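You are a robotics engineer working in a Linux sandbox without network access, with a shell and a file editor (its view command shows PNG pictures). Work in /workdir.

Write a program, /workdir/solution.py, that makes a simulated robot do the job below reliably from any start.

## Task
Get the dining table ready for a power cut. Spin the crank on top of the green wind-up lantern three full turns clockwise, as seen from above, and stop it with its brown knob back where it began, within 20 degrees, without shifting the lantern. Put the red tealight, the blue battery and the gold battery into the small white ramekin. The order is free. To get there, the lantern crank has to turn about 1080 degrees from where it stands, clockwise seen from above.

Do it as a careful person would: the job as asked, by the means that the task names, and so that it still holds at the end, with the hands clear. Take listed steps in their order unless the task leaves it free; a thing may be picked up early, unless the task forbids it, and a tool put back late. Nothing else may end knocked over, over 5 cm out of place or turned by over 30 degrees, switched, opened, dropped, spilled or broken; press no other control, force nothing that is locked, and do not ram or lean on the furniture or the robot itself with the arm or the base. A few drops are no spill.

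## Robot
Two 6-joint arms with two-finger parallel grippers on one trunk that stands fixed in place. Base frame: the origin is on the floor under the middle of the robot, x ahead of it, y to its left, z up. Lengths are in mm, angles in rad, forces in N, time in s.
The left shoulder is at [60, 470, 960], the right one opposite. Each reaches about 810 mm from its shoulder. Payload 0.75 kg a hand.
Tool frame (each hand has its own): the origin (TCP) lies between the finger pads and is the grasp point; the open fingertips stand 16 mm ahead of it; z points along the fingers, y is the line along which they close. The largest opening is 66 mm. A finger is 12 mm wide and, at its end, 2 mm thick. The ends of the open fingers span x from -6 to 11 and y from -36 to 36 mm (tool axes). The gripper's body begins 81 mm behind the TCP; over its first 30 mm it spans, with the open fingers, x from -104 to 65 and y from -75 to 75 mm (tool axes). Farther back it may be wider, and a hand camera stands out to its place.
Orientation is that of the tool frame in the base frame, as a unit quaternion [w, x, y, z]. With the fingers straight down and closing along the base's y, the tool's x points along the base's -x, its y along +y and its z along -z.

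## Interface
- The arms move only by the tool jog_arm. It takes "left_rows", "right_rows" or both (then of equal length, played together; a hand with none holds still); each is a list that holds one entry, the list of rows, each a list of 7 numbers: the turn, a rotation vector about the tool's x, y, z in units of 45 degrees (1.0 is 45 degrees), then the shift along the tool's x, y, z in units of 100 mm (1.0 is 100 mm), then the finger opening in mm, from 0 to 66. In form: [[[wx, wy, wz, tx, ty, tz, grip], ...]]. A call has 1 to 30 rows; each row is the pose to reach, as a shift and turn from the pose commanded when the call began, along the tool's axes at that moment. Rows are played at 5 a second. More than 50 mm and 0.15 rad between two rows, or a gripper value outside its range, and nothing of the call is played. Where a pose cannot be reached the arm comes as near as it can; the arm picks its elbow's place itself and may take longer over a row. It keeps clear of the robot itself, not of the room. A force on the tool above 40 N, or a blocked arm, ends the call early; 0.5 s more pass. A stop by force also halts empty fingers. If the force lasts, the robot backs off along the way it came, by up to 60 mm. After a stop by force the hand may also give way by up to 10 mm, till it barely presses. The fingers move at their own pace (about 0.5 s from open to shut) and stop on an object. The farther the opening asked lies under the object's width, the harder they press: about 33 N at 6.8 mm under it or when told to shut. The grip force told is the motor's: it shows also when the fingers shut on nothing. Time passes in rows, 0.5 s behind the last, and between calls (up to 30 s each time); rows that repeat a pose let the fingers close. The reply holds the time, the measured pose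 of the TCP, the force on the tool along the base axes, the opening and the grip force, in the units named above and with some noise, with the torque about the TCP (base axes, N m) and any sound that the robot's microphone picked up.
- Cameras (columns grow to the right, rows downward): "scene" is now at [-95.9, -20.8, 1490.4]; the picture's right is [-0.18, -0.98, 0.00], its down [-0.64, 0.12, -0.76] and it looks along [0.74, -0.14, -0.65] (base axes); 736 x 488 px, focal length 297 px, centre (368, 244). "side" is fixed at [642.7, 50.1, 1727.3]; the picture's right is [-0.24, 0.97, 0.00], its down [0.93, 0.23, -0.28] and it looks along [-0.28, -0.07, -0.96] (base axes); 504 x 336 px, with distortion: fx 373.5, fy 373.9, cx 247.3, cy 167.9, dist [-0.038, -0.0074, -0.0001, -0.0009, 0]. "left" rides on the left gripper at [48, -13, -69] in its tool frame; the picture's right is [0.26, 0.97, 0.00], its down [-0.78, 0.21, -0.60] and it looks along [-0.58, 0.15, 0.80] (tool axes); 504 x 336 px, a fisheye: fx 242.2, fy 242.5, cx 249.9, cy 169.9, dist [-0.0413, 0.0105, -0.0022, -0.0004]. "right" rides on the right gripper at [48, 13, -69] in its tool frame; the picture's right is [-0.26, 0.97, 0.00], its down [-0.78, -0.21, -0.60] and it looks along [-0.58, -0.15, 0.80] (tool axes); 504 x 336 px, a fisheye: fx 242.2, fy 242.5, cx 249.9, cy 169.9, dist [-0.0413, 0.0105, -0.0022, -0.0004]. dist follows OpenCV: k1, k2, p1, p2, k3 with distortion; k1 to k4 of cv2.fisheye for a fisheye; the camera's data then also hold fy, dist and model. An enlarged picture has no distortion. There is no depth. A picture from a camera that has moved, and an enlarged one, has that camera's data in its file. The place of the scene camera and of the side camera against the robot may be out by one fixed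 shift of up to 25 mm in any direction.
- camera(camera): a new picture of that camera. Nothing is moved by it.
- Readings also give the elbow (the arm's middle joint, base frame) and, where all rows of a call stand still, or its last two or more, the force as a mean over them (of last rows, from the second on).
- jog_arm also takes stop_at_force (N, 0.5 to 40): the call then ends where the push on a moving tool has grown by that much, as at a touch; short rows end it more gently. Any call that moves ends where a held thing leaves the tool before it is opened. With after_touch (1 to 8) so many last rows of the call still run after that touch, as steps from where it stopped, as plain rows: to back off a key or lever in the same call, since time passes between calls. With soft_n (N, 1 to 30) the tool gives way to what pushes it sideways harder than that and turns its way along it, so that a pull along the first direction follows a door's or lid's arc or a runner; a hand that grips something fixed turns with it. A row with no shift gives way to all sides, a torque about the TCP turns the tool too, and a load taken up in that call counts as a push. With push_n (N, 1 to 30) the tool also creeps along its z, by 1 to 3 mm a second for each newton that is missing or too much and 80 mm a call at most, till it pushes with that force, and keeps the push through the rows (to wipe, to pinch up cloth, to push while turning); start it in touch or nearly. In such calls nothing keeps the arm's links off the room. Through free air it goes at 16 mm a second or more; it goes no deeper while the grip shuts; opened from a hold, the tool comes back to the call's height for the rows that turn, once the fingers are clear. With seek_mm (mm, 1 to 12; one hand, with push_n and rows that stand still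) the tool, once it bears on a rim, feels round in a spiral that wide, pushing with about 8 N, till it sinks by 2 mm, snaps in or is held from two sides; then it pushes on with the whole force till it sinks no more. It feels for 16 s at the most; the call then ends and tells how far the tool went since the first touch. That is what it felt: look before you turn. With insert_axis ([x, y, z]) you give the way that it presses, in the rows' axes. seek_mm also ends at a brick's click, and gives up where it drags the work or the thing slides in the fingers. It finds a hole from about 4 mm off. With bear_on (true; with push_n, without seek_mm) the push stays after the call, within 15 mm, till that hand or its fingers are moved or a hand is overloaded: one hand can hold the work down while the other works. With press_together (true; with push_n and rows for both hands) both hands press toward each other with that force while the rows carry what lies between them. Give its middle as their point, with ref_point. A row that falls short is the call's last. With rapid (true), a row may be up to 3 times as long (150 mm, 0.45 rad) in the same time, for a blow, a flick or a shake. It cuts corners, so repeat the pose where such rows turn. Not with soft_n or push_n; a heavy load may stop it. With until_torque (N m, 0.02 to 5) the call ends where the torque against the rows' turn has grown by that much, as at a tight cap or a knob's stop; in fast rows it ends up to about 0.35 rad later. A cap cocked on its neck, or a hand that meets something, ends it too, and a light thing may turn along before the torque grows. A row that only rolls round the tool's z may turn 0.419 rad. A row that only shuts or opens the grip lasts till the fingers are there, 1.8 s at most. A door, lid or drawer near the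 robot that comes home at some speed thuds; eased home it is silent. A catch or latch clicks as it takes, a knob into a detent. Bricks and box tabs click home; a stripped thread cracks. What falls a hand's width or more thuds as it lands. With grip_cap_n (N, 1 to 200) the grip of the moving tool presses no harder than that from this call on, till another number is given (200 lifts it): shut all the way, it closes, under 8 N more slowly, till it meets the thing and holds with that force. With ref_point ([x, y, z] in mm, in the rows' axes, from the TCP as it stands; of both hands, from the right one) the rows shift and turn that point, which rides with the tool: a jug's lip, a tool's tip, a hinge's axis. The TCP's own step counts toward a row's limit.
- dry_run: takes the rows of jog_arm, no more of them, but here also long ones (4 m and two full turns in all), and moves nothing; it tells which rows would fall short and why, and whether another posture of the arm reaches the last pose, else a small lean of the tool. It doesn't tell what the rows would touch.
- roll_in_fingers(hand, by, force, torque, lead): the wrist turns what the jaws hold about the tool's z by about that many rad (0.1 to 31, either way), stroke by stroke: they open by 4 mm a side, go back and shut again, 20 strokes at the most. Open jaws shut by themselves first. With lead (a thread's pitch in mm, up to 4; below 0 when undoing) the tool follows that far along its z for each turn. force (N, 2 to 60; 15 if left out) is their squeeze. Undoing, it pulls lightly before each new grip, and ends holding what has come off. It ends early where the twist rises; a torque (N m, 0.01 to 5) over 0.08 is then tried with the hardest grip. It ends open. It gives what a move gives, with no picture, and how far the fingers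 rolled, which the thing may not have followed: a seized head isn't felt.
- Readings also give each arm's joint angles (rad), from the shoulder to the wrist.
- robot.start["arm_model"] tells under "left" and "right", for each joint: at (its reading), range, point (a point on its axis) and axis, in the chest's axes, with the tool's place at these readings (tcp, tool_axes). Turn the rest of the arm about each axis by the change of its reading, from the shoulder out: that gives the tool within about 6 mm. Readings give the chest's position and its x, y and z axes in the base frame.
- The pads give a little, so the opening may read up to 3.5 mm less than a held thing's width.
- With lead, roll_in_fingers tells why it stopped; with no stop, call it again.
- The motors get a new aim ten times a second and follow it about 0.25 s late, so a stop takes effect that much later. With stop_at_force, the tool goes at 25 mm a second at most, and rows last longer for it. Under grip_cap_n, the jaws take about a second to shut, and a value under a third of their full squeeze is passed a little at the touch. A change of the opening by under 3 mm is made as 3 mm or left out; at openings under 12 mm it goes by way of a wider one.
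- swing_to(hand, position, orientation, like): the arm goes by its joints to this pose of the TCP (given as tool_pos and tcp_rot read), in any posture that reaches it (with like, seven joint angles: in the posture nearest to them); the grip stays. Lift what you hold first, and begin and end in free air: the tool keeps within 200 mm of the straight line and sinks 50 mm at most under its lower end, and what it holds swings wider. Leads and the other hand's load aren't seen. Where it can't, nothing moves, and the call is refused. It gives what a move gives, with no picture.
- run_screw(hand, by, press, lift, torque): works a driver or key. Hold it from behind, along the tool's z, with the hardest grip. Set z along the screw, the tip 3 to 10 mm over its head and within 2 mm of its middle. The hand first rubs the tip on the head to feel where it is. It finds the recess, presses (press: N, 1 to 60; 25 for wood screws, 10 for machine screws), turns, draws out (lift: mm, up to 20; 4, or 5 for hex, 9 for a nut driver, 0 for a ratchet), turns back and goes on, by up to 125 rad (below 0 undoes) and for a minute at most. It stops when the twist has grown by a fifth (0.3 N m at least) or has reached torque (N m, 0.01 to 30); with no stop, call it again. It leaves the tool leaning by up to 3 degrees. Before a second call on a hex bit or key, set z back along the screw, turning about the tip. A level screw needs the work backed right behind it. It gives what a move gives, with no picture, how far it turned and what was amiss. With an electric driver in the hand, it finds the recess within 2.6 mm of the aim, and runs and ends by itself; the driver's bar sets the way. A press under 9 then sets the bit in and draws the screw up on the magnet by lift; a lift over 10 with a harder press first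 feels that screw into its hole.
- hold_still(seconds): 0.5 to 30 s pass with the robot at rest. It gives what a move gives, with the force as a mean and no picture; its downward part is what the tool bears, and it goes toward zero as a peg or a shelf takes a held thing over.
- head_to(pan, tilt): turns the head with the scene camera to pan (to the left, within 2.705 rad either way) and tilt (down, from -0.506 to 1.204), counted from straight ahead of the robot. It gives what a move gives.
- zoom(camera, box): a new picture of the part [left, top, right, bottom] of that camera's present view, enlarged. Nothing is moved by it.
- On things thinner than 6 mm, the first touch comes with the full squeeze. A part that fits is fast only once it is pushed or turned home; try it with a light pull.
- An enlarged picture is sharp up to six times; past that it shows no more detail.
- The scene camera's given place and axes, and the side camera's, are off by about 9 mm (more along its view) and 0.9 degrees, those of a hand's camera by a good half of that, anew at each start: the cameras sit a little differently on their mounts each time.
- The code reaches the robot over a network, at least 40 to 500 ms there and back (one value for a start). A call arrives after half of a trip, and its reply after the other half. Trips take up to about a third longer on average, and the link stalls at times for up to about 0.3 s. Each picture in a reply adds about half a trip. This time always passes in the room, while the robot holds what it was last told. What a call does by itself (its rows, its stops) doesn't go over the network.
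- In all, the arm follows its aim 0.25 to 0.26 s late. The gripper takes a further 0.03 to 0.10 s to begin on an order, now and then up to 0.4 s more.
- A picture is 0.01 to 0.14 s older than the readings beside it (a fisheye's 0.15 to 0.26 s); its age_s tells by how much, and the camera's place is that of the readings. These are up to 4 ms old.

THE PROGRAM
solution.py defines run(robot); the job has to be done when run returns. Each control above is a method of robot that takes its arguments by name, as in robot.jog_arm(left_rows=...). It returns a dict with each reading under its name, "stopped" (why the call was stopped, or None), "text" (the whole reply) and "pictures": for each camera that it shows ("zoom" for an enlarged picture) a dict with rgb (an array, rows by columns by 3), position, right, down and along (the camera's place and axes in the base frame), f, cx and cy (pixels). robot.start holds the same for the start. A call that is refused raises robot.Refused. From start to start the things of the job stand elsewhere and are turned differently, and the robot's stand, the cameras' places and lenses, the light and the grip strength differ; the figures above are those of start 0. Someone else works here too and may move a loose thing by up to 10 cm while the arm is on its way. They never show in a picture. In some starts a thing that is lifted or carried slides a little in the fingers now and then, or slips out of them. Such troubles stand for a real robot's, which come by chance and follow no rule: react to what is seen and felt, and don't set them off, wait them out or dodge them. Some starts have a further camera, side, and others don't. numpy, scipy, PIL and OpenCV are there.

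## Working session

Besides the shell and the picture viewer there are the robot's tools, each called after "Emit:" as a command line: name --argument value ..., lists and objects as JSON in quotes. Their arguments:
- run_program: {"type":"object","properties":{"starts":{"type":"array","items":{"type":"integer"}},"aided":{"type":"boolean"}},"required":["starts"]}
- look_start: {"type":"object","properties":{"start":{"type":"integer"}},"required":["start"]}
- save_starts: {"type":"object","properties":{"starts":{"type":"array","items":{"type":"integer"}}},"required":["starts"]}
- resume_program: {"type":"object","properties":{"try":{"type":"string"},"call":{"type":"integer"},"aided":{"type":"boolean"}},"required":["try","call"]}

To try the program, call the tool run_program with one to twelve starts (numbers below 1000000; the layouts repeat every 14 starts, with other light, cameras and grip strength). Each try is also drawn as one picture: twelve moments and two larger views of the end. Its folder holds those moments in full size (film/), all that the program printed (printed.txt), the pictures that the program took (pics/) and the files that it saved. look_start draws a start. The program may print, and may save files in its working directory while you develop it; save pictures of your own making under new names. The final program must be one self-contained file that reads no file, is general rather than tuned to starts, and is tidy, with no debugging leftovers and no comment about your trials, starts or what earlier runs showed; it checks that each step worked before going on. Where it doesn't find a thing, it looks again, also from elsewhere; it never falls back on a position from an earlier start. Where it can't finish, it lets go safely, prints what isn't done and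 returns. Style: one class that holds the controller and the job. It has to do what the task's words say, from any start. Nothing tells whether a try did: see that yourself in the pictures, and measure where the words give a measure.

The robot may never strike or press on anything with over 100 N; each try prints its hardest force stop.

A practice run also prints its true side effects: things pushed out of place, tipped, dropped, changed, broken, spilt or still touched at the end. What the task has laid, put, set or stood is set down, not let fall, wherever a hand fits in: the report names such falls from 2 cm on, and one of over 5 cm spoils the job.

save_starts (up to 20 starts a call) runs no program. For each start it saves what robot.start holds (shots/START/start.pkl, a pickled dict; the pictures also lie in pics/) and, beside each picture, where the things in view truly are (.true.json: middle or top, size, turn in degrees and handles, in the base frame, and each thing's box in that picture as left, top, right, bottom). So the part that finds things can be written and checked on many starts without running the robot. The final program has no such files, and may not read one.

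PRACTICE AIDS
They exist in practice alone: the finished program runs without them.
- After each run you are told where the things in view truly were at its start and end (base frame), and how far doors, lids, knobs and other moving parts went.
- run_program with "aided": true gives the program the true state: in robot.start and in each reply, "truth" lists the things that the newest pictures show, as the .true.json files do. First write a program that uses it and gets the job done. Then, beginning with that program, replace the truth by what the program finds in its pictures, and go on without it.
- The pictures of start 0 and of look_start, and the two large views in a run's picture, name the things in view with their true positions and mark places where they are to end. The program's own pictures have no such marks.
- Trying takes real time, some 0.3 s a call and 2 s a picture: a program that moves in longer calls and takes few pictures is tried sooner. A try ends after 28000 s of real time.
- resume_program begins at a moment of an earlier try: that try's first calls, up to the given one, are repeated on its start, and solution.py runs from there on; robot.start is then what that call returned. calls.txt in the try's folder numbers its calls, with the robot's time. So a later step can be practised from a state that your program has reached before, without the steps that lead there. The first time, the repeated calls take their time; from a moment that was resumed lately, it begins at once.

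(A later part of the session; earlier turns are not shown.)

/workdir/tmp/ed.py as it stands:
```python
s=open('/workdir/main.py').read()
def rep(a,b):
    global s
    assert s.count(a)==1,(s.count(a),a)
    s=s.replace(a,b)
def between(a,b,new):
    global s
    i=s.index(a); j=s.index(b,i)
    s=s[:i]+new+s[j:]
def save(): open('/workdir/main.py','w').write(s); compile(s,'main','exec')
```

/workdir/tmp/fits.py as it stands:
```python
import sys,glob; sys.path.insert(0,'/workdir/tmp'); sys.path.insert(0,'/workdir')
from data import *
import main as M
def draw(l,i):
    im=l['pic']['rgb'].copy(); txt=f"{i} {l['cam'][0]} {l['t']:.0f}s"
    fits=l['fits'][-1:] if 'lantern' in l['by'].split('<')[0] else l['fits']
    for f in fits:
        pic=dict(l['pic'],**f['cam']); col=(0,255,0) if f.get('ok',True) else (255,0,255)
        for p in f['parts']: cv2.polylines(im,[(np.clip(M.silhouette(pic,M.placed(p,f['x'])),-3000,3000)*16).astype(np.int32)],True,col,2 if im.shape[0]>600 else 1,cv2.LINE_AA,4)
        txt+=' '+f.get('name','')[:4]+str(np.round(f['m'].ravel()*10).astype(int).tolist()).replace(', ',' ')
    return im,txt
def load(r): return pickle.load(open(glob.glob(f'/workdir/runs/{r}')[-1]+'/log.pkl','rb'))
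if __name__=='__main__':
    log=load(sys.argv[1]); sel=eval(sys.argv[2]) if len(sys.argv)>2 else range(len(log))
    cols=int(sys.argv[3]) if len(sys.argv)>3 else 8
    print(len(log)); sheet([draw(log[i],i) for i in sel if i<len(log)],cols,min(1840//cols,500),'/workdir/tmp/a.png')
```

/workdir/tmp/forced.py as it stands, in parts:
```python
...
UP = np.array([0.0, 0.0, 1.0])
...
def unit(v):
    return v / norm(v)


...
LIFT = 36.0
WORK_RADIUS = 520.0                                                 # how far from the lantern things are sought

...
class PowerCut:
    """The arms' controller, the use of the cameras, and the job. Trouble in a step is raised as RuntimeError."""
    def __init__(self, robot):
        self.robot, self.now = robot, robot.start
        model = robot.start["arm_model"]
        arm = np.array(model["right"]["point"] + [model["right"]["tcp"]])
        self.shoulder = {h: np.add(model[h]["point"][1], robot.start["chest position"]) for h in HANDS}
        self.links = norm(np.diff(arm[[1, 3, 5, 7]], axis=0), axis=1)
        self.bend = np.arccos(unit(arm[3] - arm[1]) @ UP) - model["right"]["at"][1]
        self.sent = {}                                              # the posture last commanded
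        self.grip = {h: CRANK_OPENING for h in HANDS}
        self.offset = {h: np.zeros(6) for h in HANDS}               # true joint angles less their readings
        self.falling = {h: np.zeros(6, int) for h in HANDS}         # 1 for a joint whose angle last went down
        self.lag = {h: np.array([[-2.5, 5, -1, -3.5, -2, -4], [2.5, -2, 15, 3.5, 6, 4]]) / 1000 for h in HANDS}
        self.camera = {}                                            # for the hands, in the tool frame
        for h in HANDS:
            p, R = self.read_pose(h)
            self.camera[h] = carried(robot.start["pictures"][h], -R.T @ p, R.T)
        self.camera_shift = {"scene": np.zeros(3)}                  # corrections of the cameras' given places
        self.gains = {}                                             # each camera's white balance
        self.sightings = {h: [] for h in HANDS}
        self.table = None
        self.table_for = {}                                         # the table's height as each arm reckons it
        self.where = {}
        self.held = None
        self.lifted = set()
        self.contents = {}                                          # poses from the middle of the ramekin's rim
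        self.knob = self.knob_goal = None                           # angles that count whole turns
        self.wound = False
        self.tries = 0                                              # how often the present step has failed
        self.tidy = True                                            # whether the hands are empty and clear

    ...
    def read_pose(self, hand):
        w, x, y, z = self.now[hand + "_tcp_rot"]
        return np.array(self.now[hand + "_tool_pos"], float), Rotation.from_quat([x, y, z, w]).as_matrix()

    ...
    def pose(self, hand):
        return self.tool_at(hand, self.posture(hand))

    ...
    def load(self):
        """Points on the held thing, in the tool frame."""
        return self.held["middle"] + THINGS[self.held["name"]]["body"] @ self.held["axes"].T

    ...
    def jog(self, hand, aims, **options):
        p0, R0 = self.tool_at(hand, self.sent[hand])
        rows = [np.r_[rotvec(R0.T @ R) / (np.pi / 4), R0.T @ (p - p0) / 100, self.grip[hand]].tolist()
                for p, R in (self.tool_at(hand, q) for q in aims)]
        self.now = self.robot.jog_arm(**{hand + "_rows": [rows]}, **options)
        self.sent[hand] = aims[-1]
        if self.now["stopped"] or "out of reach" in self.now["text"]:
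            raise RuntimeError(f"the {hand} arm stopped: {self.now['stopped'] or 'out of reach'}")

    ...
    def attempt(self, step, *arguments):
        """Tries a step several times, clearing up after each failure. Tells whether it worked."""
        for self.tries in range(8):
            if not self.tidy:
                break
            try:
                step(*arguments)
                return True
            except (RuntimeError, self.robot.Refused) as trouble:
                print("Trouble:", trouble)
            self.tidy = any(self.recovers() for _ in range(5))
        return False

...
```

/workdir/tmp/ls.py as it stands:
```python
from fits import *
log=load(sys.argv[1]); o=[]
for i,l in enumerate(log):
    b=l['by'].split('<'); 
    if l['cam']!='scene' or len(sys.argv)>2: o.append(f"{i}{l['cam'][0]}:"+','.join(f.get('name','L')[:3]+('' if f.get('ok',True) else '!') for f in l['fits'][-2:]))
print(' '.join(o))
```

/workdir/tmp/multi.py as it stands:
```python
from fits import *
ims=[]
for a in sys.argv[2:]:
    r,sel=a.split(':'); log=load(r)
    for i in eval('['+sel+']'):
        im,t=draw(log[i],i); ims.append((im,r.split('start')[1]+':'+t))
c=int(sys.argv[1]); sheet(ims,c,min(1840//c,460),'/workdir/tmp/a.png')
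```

Emit:
run_program --starts '[52108,53117,54126,55135,56144,57153,58162,59171,60180,61189,62198,63207]'

```text
start 52108: the program ran to its end; ended at 2063 s after 1331 calls; force stops 23, the hardest at 40 N; side effects: cell on the floor; lantern was pushed out of place; cell was dropped, not set down; picture: runs/044_start52108/film.png
truly, at the start (base frame, mm): lantern crank middle [586.0, -107.0, 944.0], turned to 0.0 degrees (shut 0.0, open 360.0); tealight middle [647.0, 199.0, 767.0], turned 102.0 degrees; ramekin top [438.0, -85.0, 764.0], turned -135.0 degrees; rechargeable battery middle [531.0, -230.0, 767.0], turned 134.0 degrees; rechargeable battery middle [555.0, 153.0, 767.0], turned 115.0 degrees; ramekin middle [438.0, -85.0, 783.0], turned -135.0 degrees; wind-up lantern middle [608.0, -85.0, 835.0], turned -135.0 degrees
truly, at the end (base frame, mm): lantern crank middle [539.0, -72.0, 944.0], turned to 585.4 degrees (shut 0.0, open 360.0); tealight middle [663.0, 197.0, 767.0], turned 116.0 degrees; ramekin top [438.0, -85.0, 764.0], turned -135.0 degrees; rechargeable battery middle [477.0, -340.0, 7.0], turned 24.0 degrees; rechargeable battery middle [542.0, 146.0, 767.0], turned 106.0 degrees; ramekin middle [438.0, -85.0, 783.0], turned -135.0 degrees
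truly, parts that move: lantern crank turns from 0 (shut) to 360 (open) degrees: 0 at the start, -6.4 to 638.1 on the way, 585.4 at the end; lunch bag flap turns from 0 (shut) to 140 (open) degrees: -0 at the start, -0 to -0 on the way, -0 at the end; salt mill top turns from 0 (shut) to 360 (open) degrees: 0 at the start, 0 to 0 on the way, 0 at the end; wallet flap turns from 0 (shut) to 175 (open) degrees: -0 at the start, -0 to -0 on the way, -0 at the end; lunch bag strap turns from 0 (shut) to 90 (open) degrees: -8 at the start, -8 to -8 on the way, -8 at the end; pepper mill top turns from 0 (shut) to 360 (open) degrees: 0 at the start, 0 to 0 on the way, 0 at the end
ool passed its limit at 40 N (the readings are from after the stop); the commanded pose is now the measured one
Trouble: the red tealight doesn't stay in its place
Trouble: the left arm stopped: stopped in row 5 (left hand): the force on the tool passed its limit at 40 N (the readings are from after the stop); the commanded pose is now the measured one
Trouble: the red tealight doesn't stay in its place
Trouble: the knob didn't follow the finger
Trouble while clearing up: the right arm stopped: stopped in row 9 (right hand): the force on the tool passed its limit at 40 N (the readings are from after the stop); the commanded pose is now the measured one
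Trouble while clearing up: the right arm stopped: stopped in row 9 (right hand): the force on the tool passed its limit at 40 N (the readings are from after the stop); the commanded pose is now the measured one
Trouble while clearing up: the right arm stopped: stopped in row 10 (right hand): the force on the tool passed its limit at 40 N (the readings are from after the stop); the commanded pose is now the measured one
Trouble while clearing up: the right arm stopped: stopped in row 9 (right hand): the force on the tool passed its limit at 40 N (the readings are from after the stop); the commanded pose is now the measured one
Trouble: the knob didn't follow the finger
Trouble: the knob didn't follow the finger
Trouble: the knob didn't follow the finger
Trouble: the knob didn't follow the finger
Trouble: the knob didn't follow the finger
Trouble: the knob didn't follow the finger
Trouble: the knob didn't follow the finger
Trouble: the blue battery isn't seen
Trouble while clearing up: the right arm stopped: stopped in row 4 (right hand): the force on the tool passed its limit at 40 N (the readings are from after the stop); the commanded pose is now the measured one
Trouble: the blue battery isn't seen
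Trouble: the blue battery isn't seen
Trouble: the blue battery isn't seen
Trouble: the blue battery isn't seen
Trouble: the blue battery isn't seen
Trouble: the blue battery isn't seen
Trouble while clearing up: the right arm stopped: stopped in row 8 (right hand): the force on the tool passed its limit at 40 N (the readings are from after the stop); the commanded pose is now the measured one
Trouble: the blue battery isn't seen
Not done: the blue battery isn't seen in the ramekin; the gold battery isn't seen in the ramekin; the red tealight isn't seen in the ramekin; the crank doesn't stand at three full turns

start 53117: the program ran to its end; ended at 317 s after 201 calls; force stops 0; side effects: none; picture: runs/044_start53117/film.png
truly, at the start (base frame, mm): lantern crank middle [586.0, -36.0, 944.0], turned to 0.0 degrees (shut 0.0, open 360.0); tealight middle [648.0, 117.0, 767.0], turned 156.0 degrees; ramekin top [438.0, -14.0, 764.0], turned -135.0 degrees; rechargeable battery middle [534.0, -118.0, 767.0], turned -74.0 degrees; rechargeable battery middle [424.0, 67.0, 767.0], turned 54.0 degrees; ramekin middle [438.0, -14.0, 783.0], turned -135.0 degrees; wind-up lantern middle [608.0, -14.0, 835.0], turned -135.0 degrees
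truly, at the end (base frame, mm): lantern crank middle [588.0, -38.0, 944.0], turned to 1075.5 degrees (shut 0.0, open 360.0); tealight middle [435.0, -15.0, 785.0], turned 124.0 degrees; ramekin top [438.0, -14.0, 764.0], turned -135.0 degrees; rechargeable battery middle [426.0, -13.0, 771.0], turned -115.0 degrees; rechargeable battery middle [447.0, -18.0, 771.0], turned 72.0 degrees
truly, parts that move: lantern crank turns from 0 (shut) to 360 (open) degrees: 0 at the start, 0 to 1075.5 on the way, 1075.5 at the end; salt mill top turns from 0 (shut) to 360 (open) degrees: 0 at the start, 0 to 0 on the way, 0 at the end; wallet flap turns from 0 (shut) to 175 (open) degrees: -0 at the start, -0 to -0 on the way, -0 at the end
Done.

start 54126: the program ran to its end; ended at 368 s after 203 calls; force stops 0; side effects: none; picture: runs/044_start54126/film.png
truly, at the start (base frame, mm): lantern crank middle [586.0, -36.0, 944.0], turned to 0.0 degrees (shut 0.0, open 360.0); tealight middle [650.0, 275.0, 767.0], turned 149.0 degrees; ramekin top [438.0, -14.0, 764.0], turned -135.0 degrees; rechargeable battery middle [617.0, -240.0, 767.0], turned 154.0 degrees; rechargeable battery middle [545.0, 81.0, 767.0], turned -158.0 degrees; ramekin middle [438.0, -14.0, 783.0], turned -135.0 degrees; wind-up lantern middle [608.0, -14.0, 835.0], turned -135.0 degrees
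truly, at the end (base frame, mm): lantern crank middle [585.0, -35.0, 944.0], turned to 1084.2 degrees (shut 0.0, open 360.0); tealight middle [431.0, -21.0, 784.0], turned 116.0 degrees; ramekin top [438.0, -15.0, 764.0], turned -134.0 degrees; rechargeable battery middle [444.0, -2.0, 771.0], turned 149.0 degrees; rechargeable battery middle [430.0, -27.0, 771.0], turned 153.0 degrees
truly, parts that move: lantern crank turns from 0 (shut) to 360 (open) degrees: 0 at the start, 0 to 1084.2 on the way, 1084.2 at the end; lunch bag flap turns from 0 (shut) to 140 (open) degrees: -0 at the start, -0 to -0 on the way, -0 at the end; wallet flap turns from 0 (shut) to 175 (open) degrees: -0 at the start, -0 to -0 on the way, -0 at the end; salt mill top turns from 0 (shut) to 360 (open) degrees: 0 at the start, 0 to 0 on the way, 0 at the end
Done.

start 55135: the program ran to its end; ended at 394 s after 250 calls; force stops 0; side effects: none; picture: runs/044_start55135/film.png
truly, at the start (base frame, mm): lantern crank middle [551.0, -71.0, 944.0], turned to 0.0 degrees (shut 0.0, open 360.0); tealight middle [533.0, 188.0, 767.0], turned -39.0 degrees; ramekin top [403.0, -49.0, 764.0], turned -135.0 degrees; rechargeable battery middle [482.0, -207.0, 767.0], turned 14.0 degrees; rechargeable battery middle [433.0, 61.0, 767.0], turned 142.0 degrees; ramekin middle [403.0, -49.0, 783.0], turned -135.0 degrees; wind-up lantern middle [573.0, -49.0, 835.0], turned -135.0 degrees
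truly, at the end (base frame, mm): lantern crank middle [551.0, -72.0, 944.0], turned to 1080.2 degrees (shut 0.0, open 360.0); tealight middle [399.0, -49.0, 785.0], turned -69.0 degrees; ramekin top [400.0, -49.0, 764.0], turned -135.0 degrees; rechargeable battery middle [389.0, -48.0, 771.0], turned 66.0 degrees; rechargeable battery middle [415.0, -51.0, 771.0], turned 77.0 degrees
truly, parts that move: lantern crank turns from 0 (shut) to 360 (open) degrees: 0 at the start, 0 to 1080.2 on the way, 1080.2 at the end; salt mill top turns from 0 (shut) to 360 (open) degrees: 0 at the start, 0 to 0 on the way, 0 at the end; lunch bag flap turns from 0 (shut) to 140 (open) degrees: -0 at the start, -0 to -0 on the way, -0 at the end; wallet flap turns from 0 (shut) to 175 (open) degrees: -0 at the start, -0 to -0 on the way, -0 at the end
Trouble: the right arm stopped: stopped in row 8 (right hand): the held thing left the tool; the commanded pose is now the measured one
Done.

start 56144: the program ran to its end; ended at 328 s after 207 calls; force stops 0; side effects: none; picture: runs/044_start56144/film.png
truly, at the start (base frame, mm): lantern crank middle [622.0, -1.0, 944.0], turned to 0.0 degrees (shut 0.0, open 360.0); tealight middle [552.0, 134.0, 767.0], turned 58.0 degrees; ramekin top [474.0, 21.0, 764.0], turned -135.0 degrees; rechargeable battery middle [538.0, -98.0, 767.0], turned -96.0 degrees; rechargeable battery middle [595.0, 263.0, 767.0], turned 80.0 degrees; ramekin middle [474.0, 21.0, 783.0], turned -135.0 degrees; wind-up lantern middle [643.0, 21.0, 835.0], turned -135.0 degrees
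truly, at the end (base frame, mm): lantern crank middle [620.0, 0.0, 944.0], turned to 1081.8 degrees (shut 0.0, open 360.0); tealight middle [471.0, 23.0, 785.0], turned 20.0 degrees; ramekin top [472.0, 22.0, 764.0], turned -133.0 degrees; rechargeable battery middle [468.0, 29.0, 771.0], turned -149.0 degrees; rechargeable battery middle [482.0, 9.0, 771.0], turned 34.0 degrees
truly, parts that move: lantern crank turns from 0 (shut) to 360 (open) degrees: 0 at the start, 0 to 1081.8 on the way, 1081.8 at the end; salt mill top turns from 0 (shut) to 360 (open) degrees: 0 at the start, 0 to 0 on the way, 0 at the end; wallet flap turns from 0 (shut) to 175 (open) degrees: -0 at the start, -0 to -0 on the way, -0 at the end
Done.

start 57153: the program ran to its end; ended at 414 s after 216 calls; force stops 0; side effects: none; picture: runs/044_start57153/film.png
truly, at the start (base frame, mm): lantern crank middle [551.0, -1.0, 944.0], turned to 0.0 degrees (shut 0.0, open 360.0); tealight middle [489.0, 113.0, 767.0], turned 176.0 degrees; ramekin top [403.0, 21.0, 764.0], turned -135.0 degrees; rechargeable battery middle [540.0, -199.0, 767.0], turned -82.0 degrees; rechargeable battery middle [502.0, 195.0, 767.0], turned -94.0 degrees; ramekin middle [403.0, 21.0, 783.0], turned -135.0 degrees; wind-up lantern middle [573.0, 21.0, 835.0], turned -135.0 degrees
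truly, at the end (base frame, mm): lantern crank middle [551.0, -2.0, 944.0], turned to 1076.5 degrees (shut 0.0, open 360.0); tealight middle [405.0, 20.0, 785.0], turned 174.0 degrees; ramekin top [404.0, 20.0, 764.0], turned -134.0 degrees; rechargeable battery middle [416.0, 28.0, 771.0], turned -64.0 degrees; rechargeable battery middle [393.0, 13.0, 771.0], turned -69.0 degrees
truly, parts that move: lantern crank turns from 0 (shut) to 360 (open) degrees: 0 at the start, 0 to 1076.5 on the way, 1076.5 at the end; salt mill top turns from 0 (shut) to 360 (open) degrees: 0 at the start, 0 to 0 on the way, 0 at the end; lunch bag flap turns from 0 (shut) to 140 (open) degrees: -0 at the start, -0 to -0 on the way, -0 at the end; wallet flap turns from 0 (shut) to 175 (open) degrees: -0 at the start, -0 to -0 on the way, -0 at the end
Trouble: the gold battery isn't where it was
Done.

start 58162: the program ran to its end; ended at 377 s after 208 calls; force stops 0; side effects: none; picture: runs/044_start58162/film.png
truly, at the start (base frame, mm): lantern crank middle [551.0, -71.0, 944.0], turned to 0.0 degrees (shut 0.0, open 360.0); tealight middle [597.0, 109.0, 767.0], turned 118.0 degrees; ramekin top [403.0, -49.0, 764.0], turned -135.0 degrees; rechargeable battery middle [552.0, -160.0, 767.0], turned 153.0 degrees; rechargeable battery middle [535.0, 190.0, 767.0], turned -132.0 degrees; ramekin middle [403.0, -49.0, 783.0], turned -135.0 degrees; wind-up lantern middle [573.0, -49.0, 835.0], turned -135.0 degrees
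truly, at the end (base frame, mm): lantern crank middle [550.0, -71.0, 944.0], turned to 1081.8 degrees (shut 0.0, open 360.0); tealight middle [403.0, -54.0, 785.0], turned 89.0 degrees; ramekin top [402.0, -47.0, 764.0], turned -135.0 degrees; rechargeable battery middle [400.0, -40.0, 771.0], turned -1.0 degrees; rechargeable battery middle [401.0, -63.0, 771.0], turned 180.0 degrees
truly, parts that move: lantern crank turns from 0 (shut) to 360 (open) degrees: 0 at the start, 0 to 1081.8 on the way, 1081.8 at the end; wallet flap turns from 0 (shut) to 175 (open) degrees: -0 at the start, -0 to -0 on the way, -0 at the end; salt mill top turns from 0 (shut) to 360 (open) degrees: 0 at the start, 0 to 0 on the way, 0 at the end
Done.

start 59171: the program ran to its end; ended at 360 s after 217 calls; force stops 0; side effects: none; picture: runs/044_start59171/film.png
truly, at the start (base frame, mm): lantern crank middle [551.0, -1.0, 944.0], turned to 0.0 degrees (shut 0.0, open 360.0); tealight middle [581.0, 153.0, 767.0], turned -126.0 degrees; ramekin top [403.0, 21.0, 764.0], turned -135.0 degrees; rechargeable battery middle [465.0, -129.0, 767.0], turned 102.0 degrees; rechargeable battery middle [444.0, 83.0, 767.0], turned -29.0 degrees; ramekin middle [403.0, 21.0, 783.0], turned -135.0 degrees; wind-up lantern middle [573.0, 21.0, 835.0], turned -135.0 degrees; tealight middle [665.0, -99.0, 767.0], turned -135.0 degrees
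truly, at the end (base frame, mm): lantern crank middle [549.0, 1.0, 944.0], turned to 1084.5 degrees (shut 0.0, open 360.0); tealight middle [403.0, 22.0, 785.0], turned -135.0 degrees; ramekin top [403.0, 21.0, 764.0], turned -135.0 degrees; rechargeable battery middle [415.0, 25.0, 771.0], turned 111.0 degrees; rechargeable battery middle [392.0, 20.0, 771.0], turned -77.0 degrees
truly, parts that move: lantern crank turns from 0 (shut) to 360 (open) degrees: 0 at the start, 0 to 1084.5 on the way, 1084.5 at the end; salt mill top turns from 0 (shut) to 360 (open) degrees: 0 at the start, 0 to 0 on the way, 0 at the end; lunch bag flap turns from 0 (shut) to 140 (open) degrees: -0 at the start, -0 to -0 on the way, -0 at the end; wallet flap turns from 0 (shut) to 175 (open) degrees: -0 at the start, -0 to -0 on the way, -0 at the end
Trouble: the blue battery isn't where it was
Done.

start 60180: the program ran to its end; ended at 388 s after 241 calls; force stops 0; side effects: none; picture: runs/044_start60180/film.png
truly, at the start (base frame, mm): lantern crank middle [551.0, -71.0, 944.0], turned to 0.0 degrees (shut 0.0, open 360.0); tealight middle [525.0, 94.0, 767.0], turned -131.0 degrees; ramekin top [403.0, -49.0, 764.0], turned -135.0 degrees; rechargeable battery middle [622.0, -249.0, 767.0], turned -149.0 degrees; rechargeable battery middle [459.0, 104.0, 767.0], turned -152.0 degrees; ramekin middle [403.0, -49.0, 783.0], turned -135.0 degrees; wind-up lantern middle [573.0, -49.0, 835.0], turned -135.0 degrees
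truly, at the end (base frame, mm): lantern crank middle [553.0, -74.0, 944.0], turned to 1072.6 degrees (shut 0.0, open 360.0); tealight middle [400.0, -54.0, 785.0], turned -151.0 degrees; ramekin top [401.0, -54.0, 764.0], turned -137.0 degrees; rechargeable battery middle [393.0, -59.0, 771.0], turned -58.0 degrees; rechargeable battery middle [408.0, -46.0, 771.0], turned -54.0 degrees
truly, parts that move: lantern crank turns from 0 (shut) to 360 (open) degrees: 0 at the start, 0 to 1072.6 on the way, 1072.6 at the end; wallet flap turns from 0 (shut) to 175 (open) degrees: -0 at the start, -0 to -0 on the way, -0 at the end; lunch bag flap turns from 0 (shut) to 140 (open) degrees: -0 at the start, -0 to -0 on the way, -0 at the end; lunch bag strap turns from 0 (shut) to 90 (open) degrees: -8 at the start, -8 to -8 on the way, -8 at the end; salt mill top turns from 0 (shut) to 360 (open) degrees: 0 at the start, 0 to 0 on the way, 0 at the end
Trouble: the left arm stopped: stopped in row 8 (left hand): the held thing left the tool; the commanded pose is now the measured one
Done.

start 61189: the program ran to its end; ended at 342 s after 220 calls; force stops 0; side effects: none; picture: runs/044_start61189/film.png
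truly, at the start (base frame, mm): lantern crank middle [586.0, 35.0, 944.0], turned to 0.0 degrees (shut 0.0, open 360.0); tealight middle [595.0, 235.0, 767.0], turned 70.0 degrees; ramekin top [438.0, 57.0, 764.0], turned -135.0 degrees; rechargeable battery middle [514.0, -66.0, 767.0], turned 175.0 degrees; rechargeable battery middle [487.0, 168.0, 767.0], turned -156.0 degrees; ramekin middle [438.0, 57.0, 783.0], turned -135.0 degrees; wind-up lantern middle [608.0, 57.0, 835.0], turned -135.0 degrees
truly, at the end (base frame, mm): lantern crank middle [587.0, 33.0, 944.0], turned to 1075.1 degrees (shut 0.0, open 360.0); tealight middle [436.0, 60.0, 785.0], turned 47.0 degrees; ramekin top [438.0, 57.0, 764.0], turned -135.0 degrees; rechargeable battery middle [434.0, 68.0, 771.0], turned -157.0 degrees; rechargeable battery middle [444.0, 50.0, 771.0], turned -144.0 degrees
truly, parts that move: lantern crank turns from 0 (shut) to 360 (open) degrees: 0 at the start, 0 to 1075.1 on the way, 1075.1 at the end; salt mill top turns from 0 (shut) to 360 (open) degrees: 0 at the start, 0 to 0 on the way, 0 at the end; wallet flap turns from 0 (shut) to 175 (open) degrees: -0 at the start, -0 to -0 on the way, -0 at the end
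Trouble: the blue battery isn't where it was
Done.

start 62198: the program ran to its end; ended at 432 s after 276 calls; force stops 0; side effects: none; picture: runs/044_start62198/film.png
truly, at the start (base frame, mm): lantern crank middle [586.0, -107.0, 944.0], turned to 0.0 degrees (shut 0.0, open 360.0); tealight middle [609.0, 131.0, 767.0], turned 51.0 degrees; ramekin top [438.0, -85.0, 764.0], turned -135.0 degrees; rechargeable battery middle [552.0, -204.0, 767.0], turned 35.0 degrees; rechargeable battery middle [457.0, 27.0, 767.0], turned 115.0 degrees; ramekin middle [438.0, -85.0, 783.0], turned -135.0 degrees; wind-up lantern middle [608.0, -85.0, 835.0], turned -135.0 degrees
truly, at the end (base frame, mm): lantern crank middle [589.0, -111.0, 944.0], turned to 1072.4 degrees (shut 0.0, open 360.0); tealight middle [439.0, -91.0, 785.0], turned 46.0 degrees; ramekin top [438.0, -85.0, 764.0], turned -135.0 degrees; rechargeable battery middle [423.0, -87.0, 771.0], turned 99.0 degrees; rechargeable battery middle [447.0, -86.0, 771.0], turned 100.0 degrees
truly, parts that move: lantern crank turns from 0 (shut) to 360 (open) degrees: 0 at the start, 0 to 1072.4 on the way, 1072.4 at the end; salt mill top turns from 0 (shut) to 360 (open) degrees: 0 at the start, 0 to 0 on the way, 0 at the end; wallet flap turns from 0 (shut) to 175 (open) degrees: -0 at the start, -0 to -0 on the way, -0 at the end
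Trouble: the right arm stopped: stopped in row 4 (right hand): the held thing left the tool; the commanded pose is now the measured one
Trouble: the right arm stopped: stopped in row 4 (right hand): the held thing left the tool; the commanded pose is now the measured one
Done.

start 63207: the program ran to its end; ended at 408 s after 260 calls; force stops 0; side effects: none; picture: runs/044_start63207/film.png
truly, at the start (base frame, mm): lantern crank middle [586.0, -36.0, 944.0], turned to 0.0 degrees (shut 0.0, open 360.0); tealight middle [537.0, 152.0, 767.0], turned 61.0 degrees; ramekin top [438.0, -14.0, 764.0], turned -135.0 degrees; rechargeable battery middle [540.0, -173.0, 767.0], turned 108.0 degrees; rechargeable battery middle [554.0, 87.0, 767.0], turned -161.0 degrees; ramekin middle [438.0, -14.0, 783.0], turned -135.0 degrees; wind-up lantern middle [608.0, -14.0, 835.0], turned -135.0 degrees
truly, at the end (base frame, mm): lantern crank middle [587.0, -37.0, 944.0], turned to 1078.0 degrees (shut 0.0, open 360.0); tealight middle [437.0, -23.0, 785.0], turned 50.0 degrees; ramekin top [437.0, -15.0, 764.0], turned -134.0 degrees; rechargeable battery middle [437.0, -10.0, 771.0], turned -165.0 degrees; rechargeable battery middle [437.0, -30.0, 771.0], turned -173.0 degrees
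truly, parts that move: lantern crank turns from 0 (shut) to 360 (open) degrees: 0 at the start, 0 to 1078 on the way, 1078 at the end; wallet flap turns from 0 (shut) to 175 (open) degrees: -0 at the start, -0 to -0 on the way, -0 at the end; salt mill top turns from 0 (shut) to 360 (open) degrees: 0 at the start, 0 to 0 on the way, 0 at the end
Trouble: the gold battery isn't where it was
Trouble: the gold battery isn't where it was
Trouble: the gold battery isn't where it was
Done.
```

```bash
cd /workdir; head -c 900 runs/044_start52108/notes.txt; echo; head -14 runs/044_start52108/printed.txt | cut -c1-150; cd tmp; python ls.py 044_start52108 all | cut -c1-700; python multi.py 5 044_start52108:0,2,6,7,8,9,10,11,12,13,15,24,25,26,27
```

```text
table [721,721,720] [1,-1] [0,-1] [-4,1]
gold l n3 [-35,0] td-0 F[13,-7,-4] w0 rel [162,204,-5] [-38,2] in
gold l n3 [-30,0] td16 F[17,-8,-4] w0 rel [154,185,-4] [-32,2] blue r n2 [0,0] blue r n2 [0,0] td-2 F[26,13,-1] w0 rel [117,-117,-10] [-1,3] in
blue r n2 [-5,0] td-1 F[25,14,0] w0 rel [113,-141,-8] [-6,2] in
blue r n2 [-5,0] td-2 F[24,14,0] w0 rel [105,-146,-8] [-5,2] in
blue r n2 [-10,0] td6 F[12,6,-1] w0 rel [100,-154,-6] [-11,3] in
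blue r n4 [-10,0] in
blue r n2 [-15,0] td8 F[11,6,-3] w0 rel [81,-185,-3] [-15,0] in
0 123 239 288 443 630 679 707 700 701 in
in
in
in
in
in
in
in

Trouble: the gold battery isn't where it was
Trouble: the gold battery isn't where it was
Trouble: the gold battery isn't where it was
Trouble: the gold battery isn't where it was
Trouble: the gold battery isn't where it was
Trouble: the gold battery isn't where it was
Trouble while clearing up: the left arm stopped: stopped in row 3 (left hand): the force on the tool passed its limit at 40 N (the readings are from a
Trouble: the fingers missed the gold battery
Trouble: the fingers missed the gold battery
Trouble: the right arm stopped: stopped in row 3 (right hand): the force on the tool passed its limit at 40 N (the readings are from after the stop); 
Trouble: the fingers missed the blue battery
Trouble: the fingers missed the blue battery
Trouble: the fingers missed the blue battery
Trouble: the fingers missed the blue battery
0s:L,L 1s: 2s:L 3s:blu 4s:gol 5s:red 6l: 7l: 8l:L,L 9l:L 10r: 11r: 12r:L,L 13r:L 14s: 15s:L 16s:blu 17s:gol 18s:red 19s: 20s:L 21s:blu 22s:gol 23s:red 24l:gol! 25s: 26s:L 27s:blu 28s:gol 29s:red 30l:gol! 31s: 32s:L 33s:blu 34s:gol 35s:red 36l:gol! 37s: 38s:L 39s:blu 40s:gol 41s:red 42l:gol! 43s: 44s:L 45s:blu 46s:gol 47s:red 48l:gol! 49s: 50s:L 51s:blu 52s:gol 53s:red 54l:gol! 55s: 56s:L 57s:blu 58s:gol 59s:red 60l:gol 61l:gol 62l:gol! 63s: 64s:L 65s:blu 66s:gol 67s:red 68r:L 69r:gol! 70l:gol 71l:gol 72l:gol! 73s: 74s:L 75s:blu 76s:gol 77s:red 78r:blu 79r:blu 80s: 81s:L 82s:blu 83s:gol 84s:red 85r:blu 86r:blu 87s: 88s:L 89s:blu 90s:gol 91s:red 92r:L 93r:blu! 94r:blu 95r:blu 96s: 97s:L 98s:bl
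```

View /workdir/tmp/a.png

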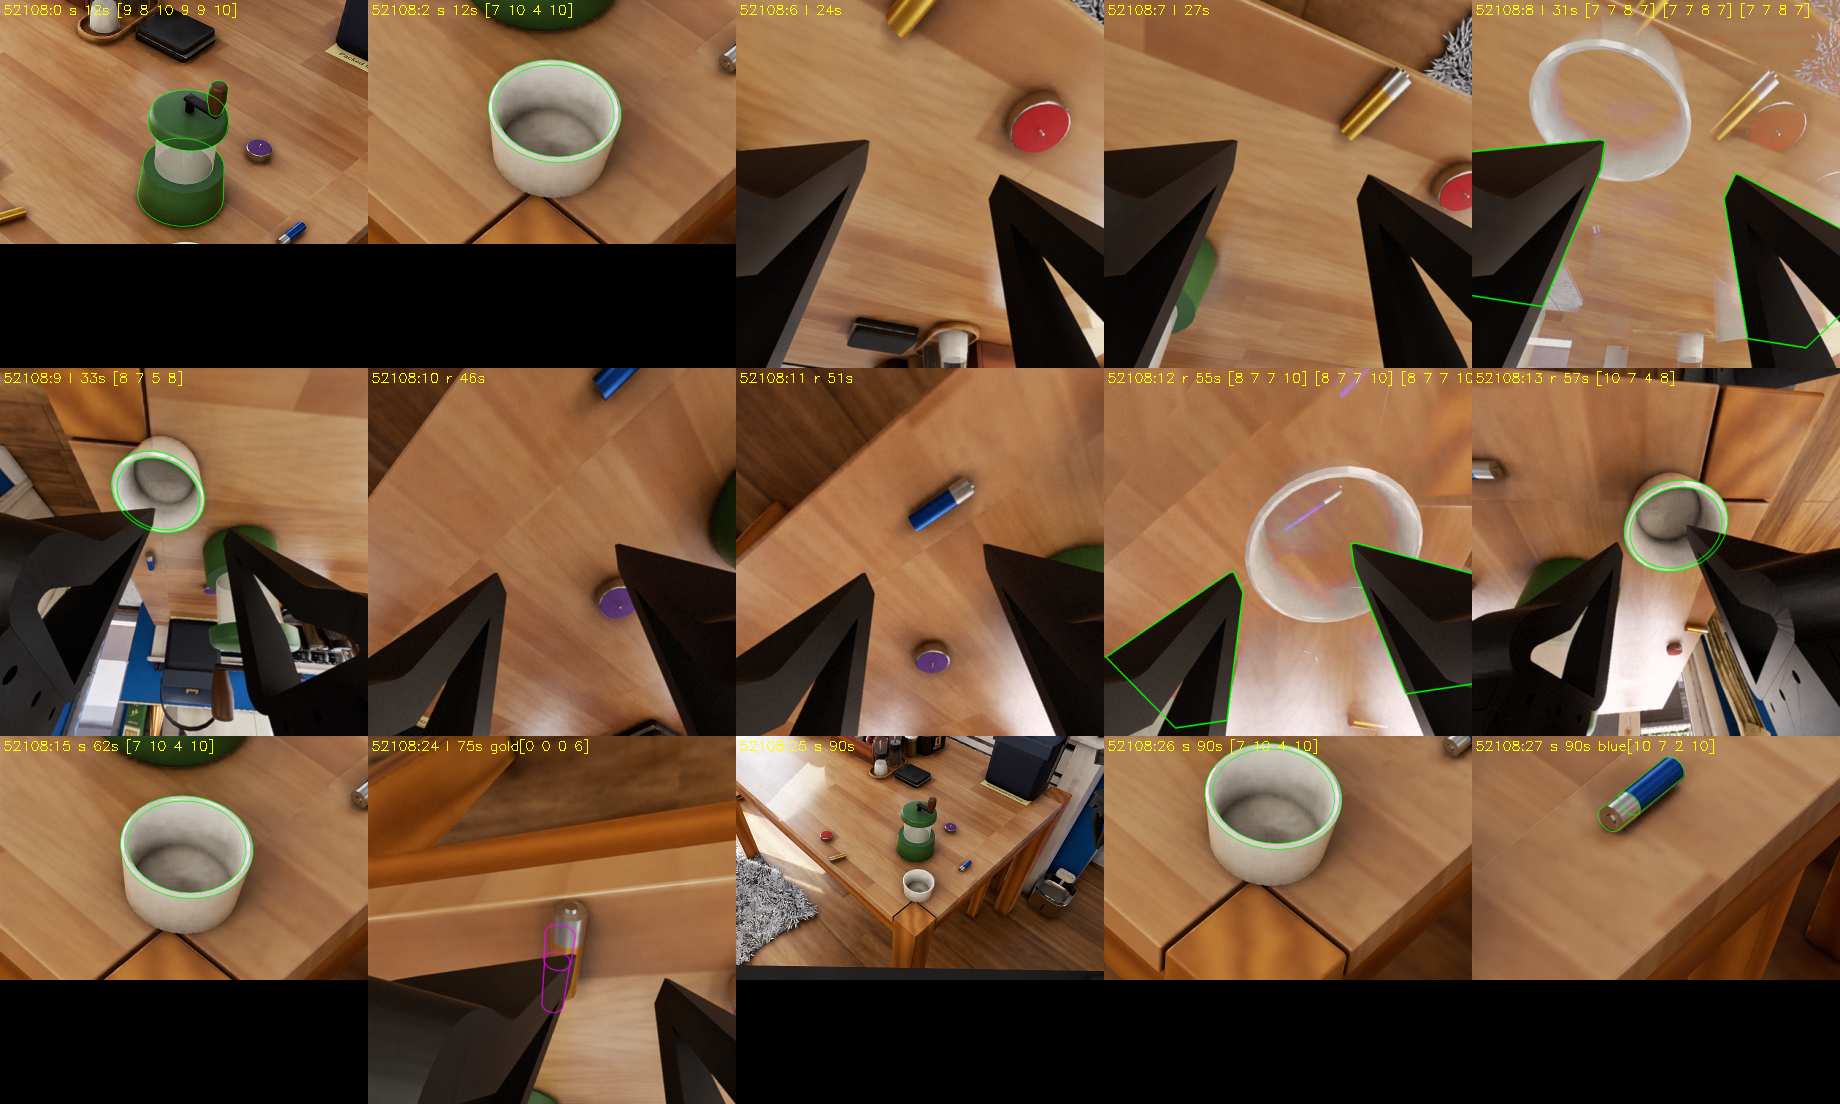

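Emit:
save_starts --starts '[52108]'

```text
shots/52108: start.pkl, pics/000_scene.true.json, pics/000_right.true.json, pics/000_left.true.json, pics/000_side.true.json
```

```bash
cd /workdir/tmp; cat > t41.py <<'E'
from cover import *
np.set_printoptions(precision=3,suppress=True,linewidth=200)
for s in list(range(20))+[52108]:
    st=pickle.load(open(f'/workdir/shots/{s}/start.pkl','rb')); P=M.PowerCut(types.SimpleNamespace(start=st))
    print(s,'bend %.3f'%P.bend,P.links,'at1 %.2f'%st['arm_model']['right']['at'][1],P.shoulder['right'],np.round(P.pose('right')[0]-P.read_pose('right')[0],1),np.round(P.pose('left')[0]-P.read_pose('left')[0],1))
for k,v in st['arm_model']['right'].items(): print(k,v)
print(st['chest axes'],st['right_joint angles'],st['right_elbow'])
E
python t41.py
```

```text
0 bend 0.196 [305.867 300.007 199.709] at1 0.14 [  60.1 -469.8  959.9] [-0.1  0.3 -0.3] [0.3 0.2 0.2]
1 bend 0.196 [305.827 300.003 199.716] at1 0.24 [  59.9 -470.1  959.9] [-0.3 -0.1  0. ] [-0.4 -0.5 -0.2]
2 bend 0.196 [305.881 300.052 199.711] at1 0.18 [  60.1 -470.1  960.1] [ 0.2 -0.5  0.4] [-0.3  0.   0.2]
3 bend 0.196 [305.827 299.989 199.713] at1 0.12 [  59.9 -470.1  959.9] [-0. -0.  0.] [-0.4 -0.   0.3]
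4 bend 0.196 [305.808 300.046 199.719] at1 0.41 [  59.9 -470.1  959.9] [-0.2  0.1  0.3] [-0.1 -0.3 -0. ]
5 bend 0.196 [305.898 299.956 199.815] at1 0.39 [  60.1 -469.9  959.9] [ 0.3 -0.4 -0.5] [-0.2 -0.1 -0.2]
6 bend 0.196 [305.881 300.014 199.709] at1 0.27 [  60.1 -470.1  960.1] [-0.4 -0.5  0.3] [0.2 0.  0.5]
7 bend 0.196 [305.87  299.995 199.813] at1 0.27 [  60.1 -469.9  960. ] [ 0.  -0.1  0.1] [ 0.1  0.6 -0.4]
8 bend 0.196 [305.9   299.945 199.816] at1 0.21 [  60.  -469.9  960. ] [-0.2  0.3 -0. ] [-0.5  0.1 -0.2]
9 bend 0.196 [305.86  299.998 199.715] at1 0.54 [  60.  -469.8  960.1] [-0.3  0.4  0.3] [0.  0.2 0.3]
10 bend 0.196 [305.85  299.966 199.807] at1 0.14 [  60.  -470.   960.1] [-0.5  0.1  0.2] [0.1 0.3 0.5]
11 bend 0.196 [305.853 299.972 199.713] at1 0.26 [  60. -470.  960.] [ 0.4 -0.1  0.5] [-0.3 -0.3  0.3]
12 bend 0.196 [305.83  300.054 199.813] at1 0.19 [  60.  -469.9  960. ] [0.2 0.4 0.4] [-0.6  0.3 -0. ]
13 bend 0.196 [305.894 300.034 199.816] at1 0.25 [  60.1 -470.   959.8] [ 0.2 -0.2 -0.7] [ 0.1  0.1 -0.2]
14 bend 0.196 [305.803 300.062 199.713] at1 0.16 [  59.9 -470.1  960.1] [-0.7 -0.4 -0. ] [ 0.   0.2 -0.3]
15 bend 0.196 [305.858 299.954 199.712] at1 0.19 [  60.1 -470.   959.9] [-0.1  0.2 -0.5] [-0.1  0.   0.3]
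16 bend 0.196 [305.863 300.003 199.715] at1 0.23 [  60.1 -470.2  960. ] [ 0.3 -0.2 -0.2] [-0.  -0.4  0.1]
17 bend 0.196 [305.881 299.956 199.812] at1 0.23 [  60.  -470.   959.9] [ 0.2  0.4 -0.3] [-0.2 -0.1 -0. ]
18 bend 0.196 [305.869 299.965 199.815] at1 0.32 [  60.2 -470.   960. ] [ 0.1  0.1 -0.5] [ 0.4  0.2 -0.4]
19 bend 0.196 [305.873 300.065 199.715] at1 0.37 [  59.9 -470.1  959.9] [-0.2 -0.   0.1] [-0.3 -0.1  0.2]
52108 bend 0.336 [305.852 299.965 199.791] at1 -0.27 [  60.1 -470.   960. ] [ 30.7 -29.6   0. ] [ 24.8 -29.9 -17.5]
at [-0.76812, -0.26616, 0.0, 1.67813, -0.0014, 1.76016, -0.76829]
range [[-3.05433, 3.05433], [-1.81514, 1.22173], [0.0, 0.0], [0.03491, 3.10669], [-3.05433, 3.05433], [-1.8326, 2.19911], [-3.05433, 3.05433]]
point [[60.0, -470.0, -48.1], [60.0, -470.0, 0.0], [60.0, -470.0, 0.0], [44.6, -455.1, 305.1], [186.6, -592.3, 336.7], [257.6, -660.9, 352.6], [255.2, -658.8, 247.9]]
axis [[0.0, 0.0, 1.0], [0.6948, 0.7192, 0.0], [0.0, 0.0, 0.0], [0.6948, 0.7192, 0.0], [0.7102, -0.686, 0.1582], [0.6949, 0.7191, -0.0014], [-0.0228, 0.0202, -0.9995]]
slides [False, False, False, False, False, False, False]
tcp [253.1, -656.9, 152.9]
tool_axes [[-0.9998, 0.0007, 0.0221], [0.0012, 0.9998, 0.0202], [-0.022, 0.0202, -0.9996]]
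[[1.0, 0.0, 0.0], [0.0, 1.0, 0.0], [0.0, 0.0, 1.0]] [-0.768, -0.267, 0.0, 1.679, -0.002, 1.759, -0.768] [45.1, -455.1, 1264.8]
```

```bash
cd /workdir/tmp; python - <<'E'
from ed import *
rep('''        self.bend = np.arccos(unit(arm[3] - arm[1]) @ UP) - model["right"]["at"][1]
''','''        upper, forwards = arm[3] - arm[1], np.cross(model["right"]["axis"][1], UP)
        self.bend = np.arctan2(upper @ forwards, upper @ UP) - model["right"]["at"][1]
''')
rep('''        self.tidy = True  ''','''        self.knocks = 0                                             # how often force has stopped an arm
        self.tidy = True  ''')
rep('''        self.sent[hand] = aims[-1]
''','''        self.sent[hand] = aims[-1]
        self.knocks += "force" in (self.now["stopped"] or "")
''')
rep('''            if not self.tidy:
''','''            if not self.tidy or self.knocks > MOST_KNOCKS:
''')
rep('''WORK_RADIUS = 520.0 ''','''MOST_KNOCKS = 6                                                     # with more, going on would do harm
WORK_RADIUS = 520.0 ''')
save()
E
python t41.py | cut -c1-130 | sed -n '1,3p;21p'
```

```text
0 bend 0.196 [305.867 300.007 199.709] at1 0.14 [  60.1 -469.8  959.9] [-0.1  0.3 -0.3] [0.3 0.2 0.2]
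1 bend 0.196 [305.827 300.003 199.716] at1 0.24 [  59.9 -470.1  959.9] [-0.3 -0.1  0. ] [-0.4 -0.5 -0.2]
2 bend 0.196 [305.881 300.052 199.711] at1 0.18 [  60.1 -470.1  960.1] [ 0.2 -0.5  0.4] [-0.3  0.   0.2]
52108 bend 0.196 [305.852 299.965 199.791] at1 -0.27 [  60.1 -470.   960. ] [-0.1  0.2  0. ] [0.  0.3 0.1]
```

Emit:
save_starts --starts '[700000,700101,700202,700303,700404,700505,700606,700707,700808,700909,701010,701111,701212,701313,701414,701515,701616,701717,701818,701919]'

```text
shots/700000: start.pkl, pics/000_scene.true.json, pics/000_right.true.json, pics/000_left.true.json, pics/000_side.true.json
shots/700101: start.pkl, pics/000_scene.true.json, pics/000_right.true.json, pics/000_left.true.json, pics/000_side.true.json
shots/700202: start.pkl, pics/000_scene.true.json, pics/000_right.true.json, pics/000_left.true.json, pics/000_side.true.json
shots/700303: start.pkl, pics/000_scene.true.json, pics/000_right.true.json, pics/000_left.true.json, pics/000_side.true.json
shots/700404: start.pkl, pics/000_scene.true.json, pics/000_right.true.json, pics/000_left.true.json, pics/000_side.true.json
shots/700505: start.pkl, pics/000_scene.true.json, pics/000_right.true.json, pics/000_left.true.json, pics/000_side.true.json
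shots/700606: start.pkl, pics/000_scene.true.json, pics/000_right.true.json, pics/000_left.true.json, pics/000_side.true.json
shots/700707: start.pkl, pics/000_scene.true.json, pics/000_right.true.json, pics/000_left.true.json, pics/000_side.true.json
shots/700808: start.pkl, pics/000_scene.true.json, pics/000_right.true.json, pics/000_left.true.json, pics/000_side.true.json
shots/700909: start.pkl, pics/000_scene.true.json, pics/000_right.true.json, pics/000_left.true.json, pics/000_side.true.json
shots/701010: start.pkl, pics/000_scene.true.json, pics/000_right.true.json, pics/000_left.true.json, pics/000_side.true.json
shots/701111: start.pkl, pics/000_scene.true.json, pics/000_right.true.json, pics/000_left.true.json, pics/000_side.true.json
shots/701212: start.pkl, pics/000_scene.true.json, pics/000_right.true.json, pics/000_left.true.json, pics/000_side.true.json
shots/701313: start.pkl, pics/000_scene.true.json, pics/000_right.true.json, pics/000_left.true.json, pics/000_side.true.json
shots/701414: start.pkl, pics/000_scene.true.json, pics/000_right.true.json, pics/000_left.true.json, pics/000_side.true.json
shots/701515: start.pkl, pics/000_scene.true.json, pics/000_right.true.json, pics/000_left.true.json, pics/000_side.true.json
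shots/701616: start.pkl, pics/000_scene.true.json, pics/000_right.true.json, pics/000_left.true.json, pics/000_side.true.json
shots/701717: start.pkl, pics/000_scene.true.json, pics/000_right.true.json, pics/000_left.true.json, pics/000_side.true.json
shots/701818: start.pkl, pics/000_scene.true.json, pics/000_right.true.json, pics/000_left.true.json, pics/000_side.true.json
shots/701919: start.pkl, pics/000_scene.true.json, pics/000_right.true.json, pics/000_left.true.json, pics/000_side.true.json
```

Emit:
save_starts --starts '[810000,810101,810202,810303,810404,810505,810606,810707,810808,810909,811010,811111,811212,811313,811414,811515,811616,811717,811818,811919]'

```text
shots/810000: start.pkl, pics/000_scene.true.json, pics/000_right.true.json, pics/000_left.true.json, pics/000_side.true.json
shots/810101: start.pkl, pics/000_scene.true.json, pics/000_right.true.json, pics/000_left.true.json, pics/000_side.true.json
shots/810202: start.pkl, pics/000_scene.true.json, pics/000_right.true.json, pics/000_left.true.json, pics/000_side.true.json
shots/810303: start.pkl, pics/000_scene.true.json, pics/000_right.true.json, pics/000_left.true.json, pics/000_side.true.json
shots/810404: start.pkl, pics/000_scene.true.json, pics/000_right.true.json, pics/000_left.true.json, pics/000_side.true.json
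shots/810505: start.pkl, pics/000_scene.true.json, pics/000_right.true.json, pics/000_left.true.json, pics/000_side.true.json
shots/810606: start.pkl, pics/000_scene.true.json, pics/000_right.true.json, pics/000_left.true.json, pics/000_side.true.json
shots/810707: start.pkl, pics/000_scene.true.json, pics/000_right.true.json, pics/000_left.true.json, pics/000_side.true.json
shots/810808: start.pkl, pics/000_scene.true.json, pics/000_right.true.json, pics/000_left.true.json, pics/000_side.true.json
shots/810909: start.pkl, pics/000_scene.true.json, pics/000_right.true.json, pics/000_left.true.json, pics/000_side.true.json
shots/811010: start.pkl, pics/000_scene.true.json, pics/000_right.true.json, pics/000_left.true.json, pics/000_side.true.json
shots/811111: start.pkl, pics/000_scene.true.json, pics/000_right.true.json, pics/000_left.true.json, pics/000_side.true.json
shots/811212: start.pkl, pics/000_scene.true.json, pics/000_right.true.json, pics/000_left.true.json, pics/000_side.true.json
shots/811313: start.pkl, pics/000_scene.true.json, pics/000_right.true.json, pics/000_left.true.json, pics/000_side.true.json
shots/811414: start.pkl, pics/000_scene.true.json, pics/000_right.true.json, pics/000_left.true.json, pics/000_side.true.json
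shots/811515: start.pkl, pics/000_scene.true.json, pics/000_right.true.json, pics/000_left.true.json, pics/000_side.true.json
shots/811616: start.pkl, pics/000_scene.true.json, pics/000_right.true.json, pics/000_left.true.json, pics/000_side.true.json
shots/811717: start.pkl, pics/000_scene.true.json, pics/000_right.true.json, pics/000_left.true.json, pics/000_side.true.json
shots/811818: start.pkl, pics/000_scene.true.json, pics/000_right.true.json, pics/000_left.true.json, pics/000_side.true.json
shots/811919: start.pkl, pics/000_scene.true.json, pics/000_right.true.json, pics/000_left.true.json, pics/000_side.true.json
```

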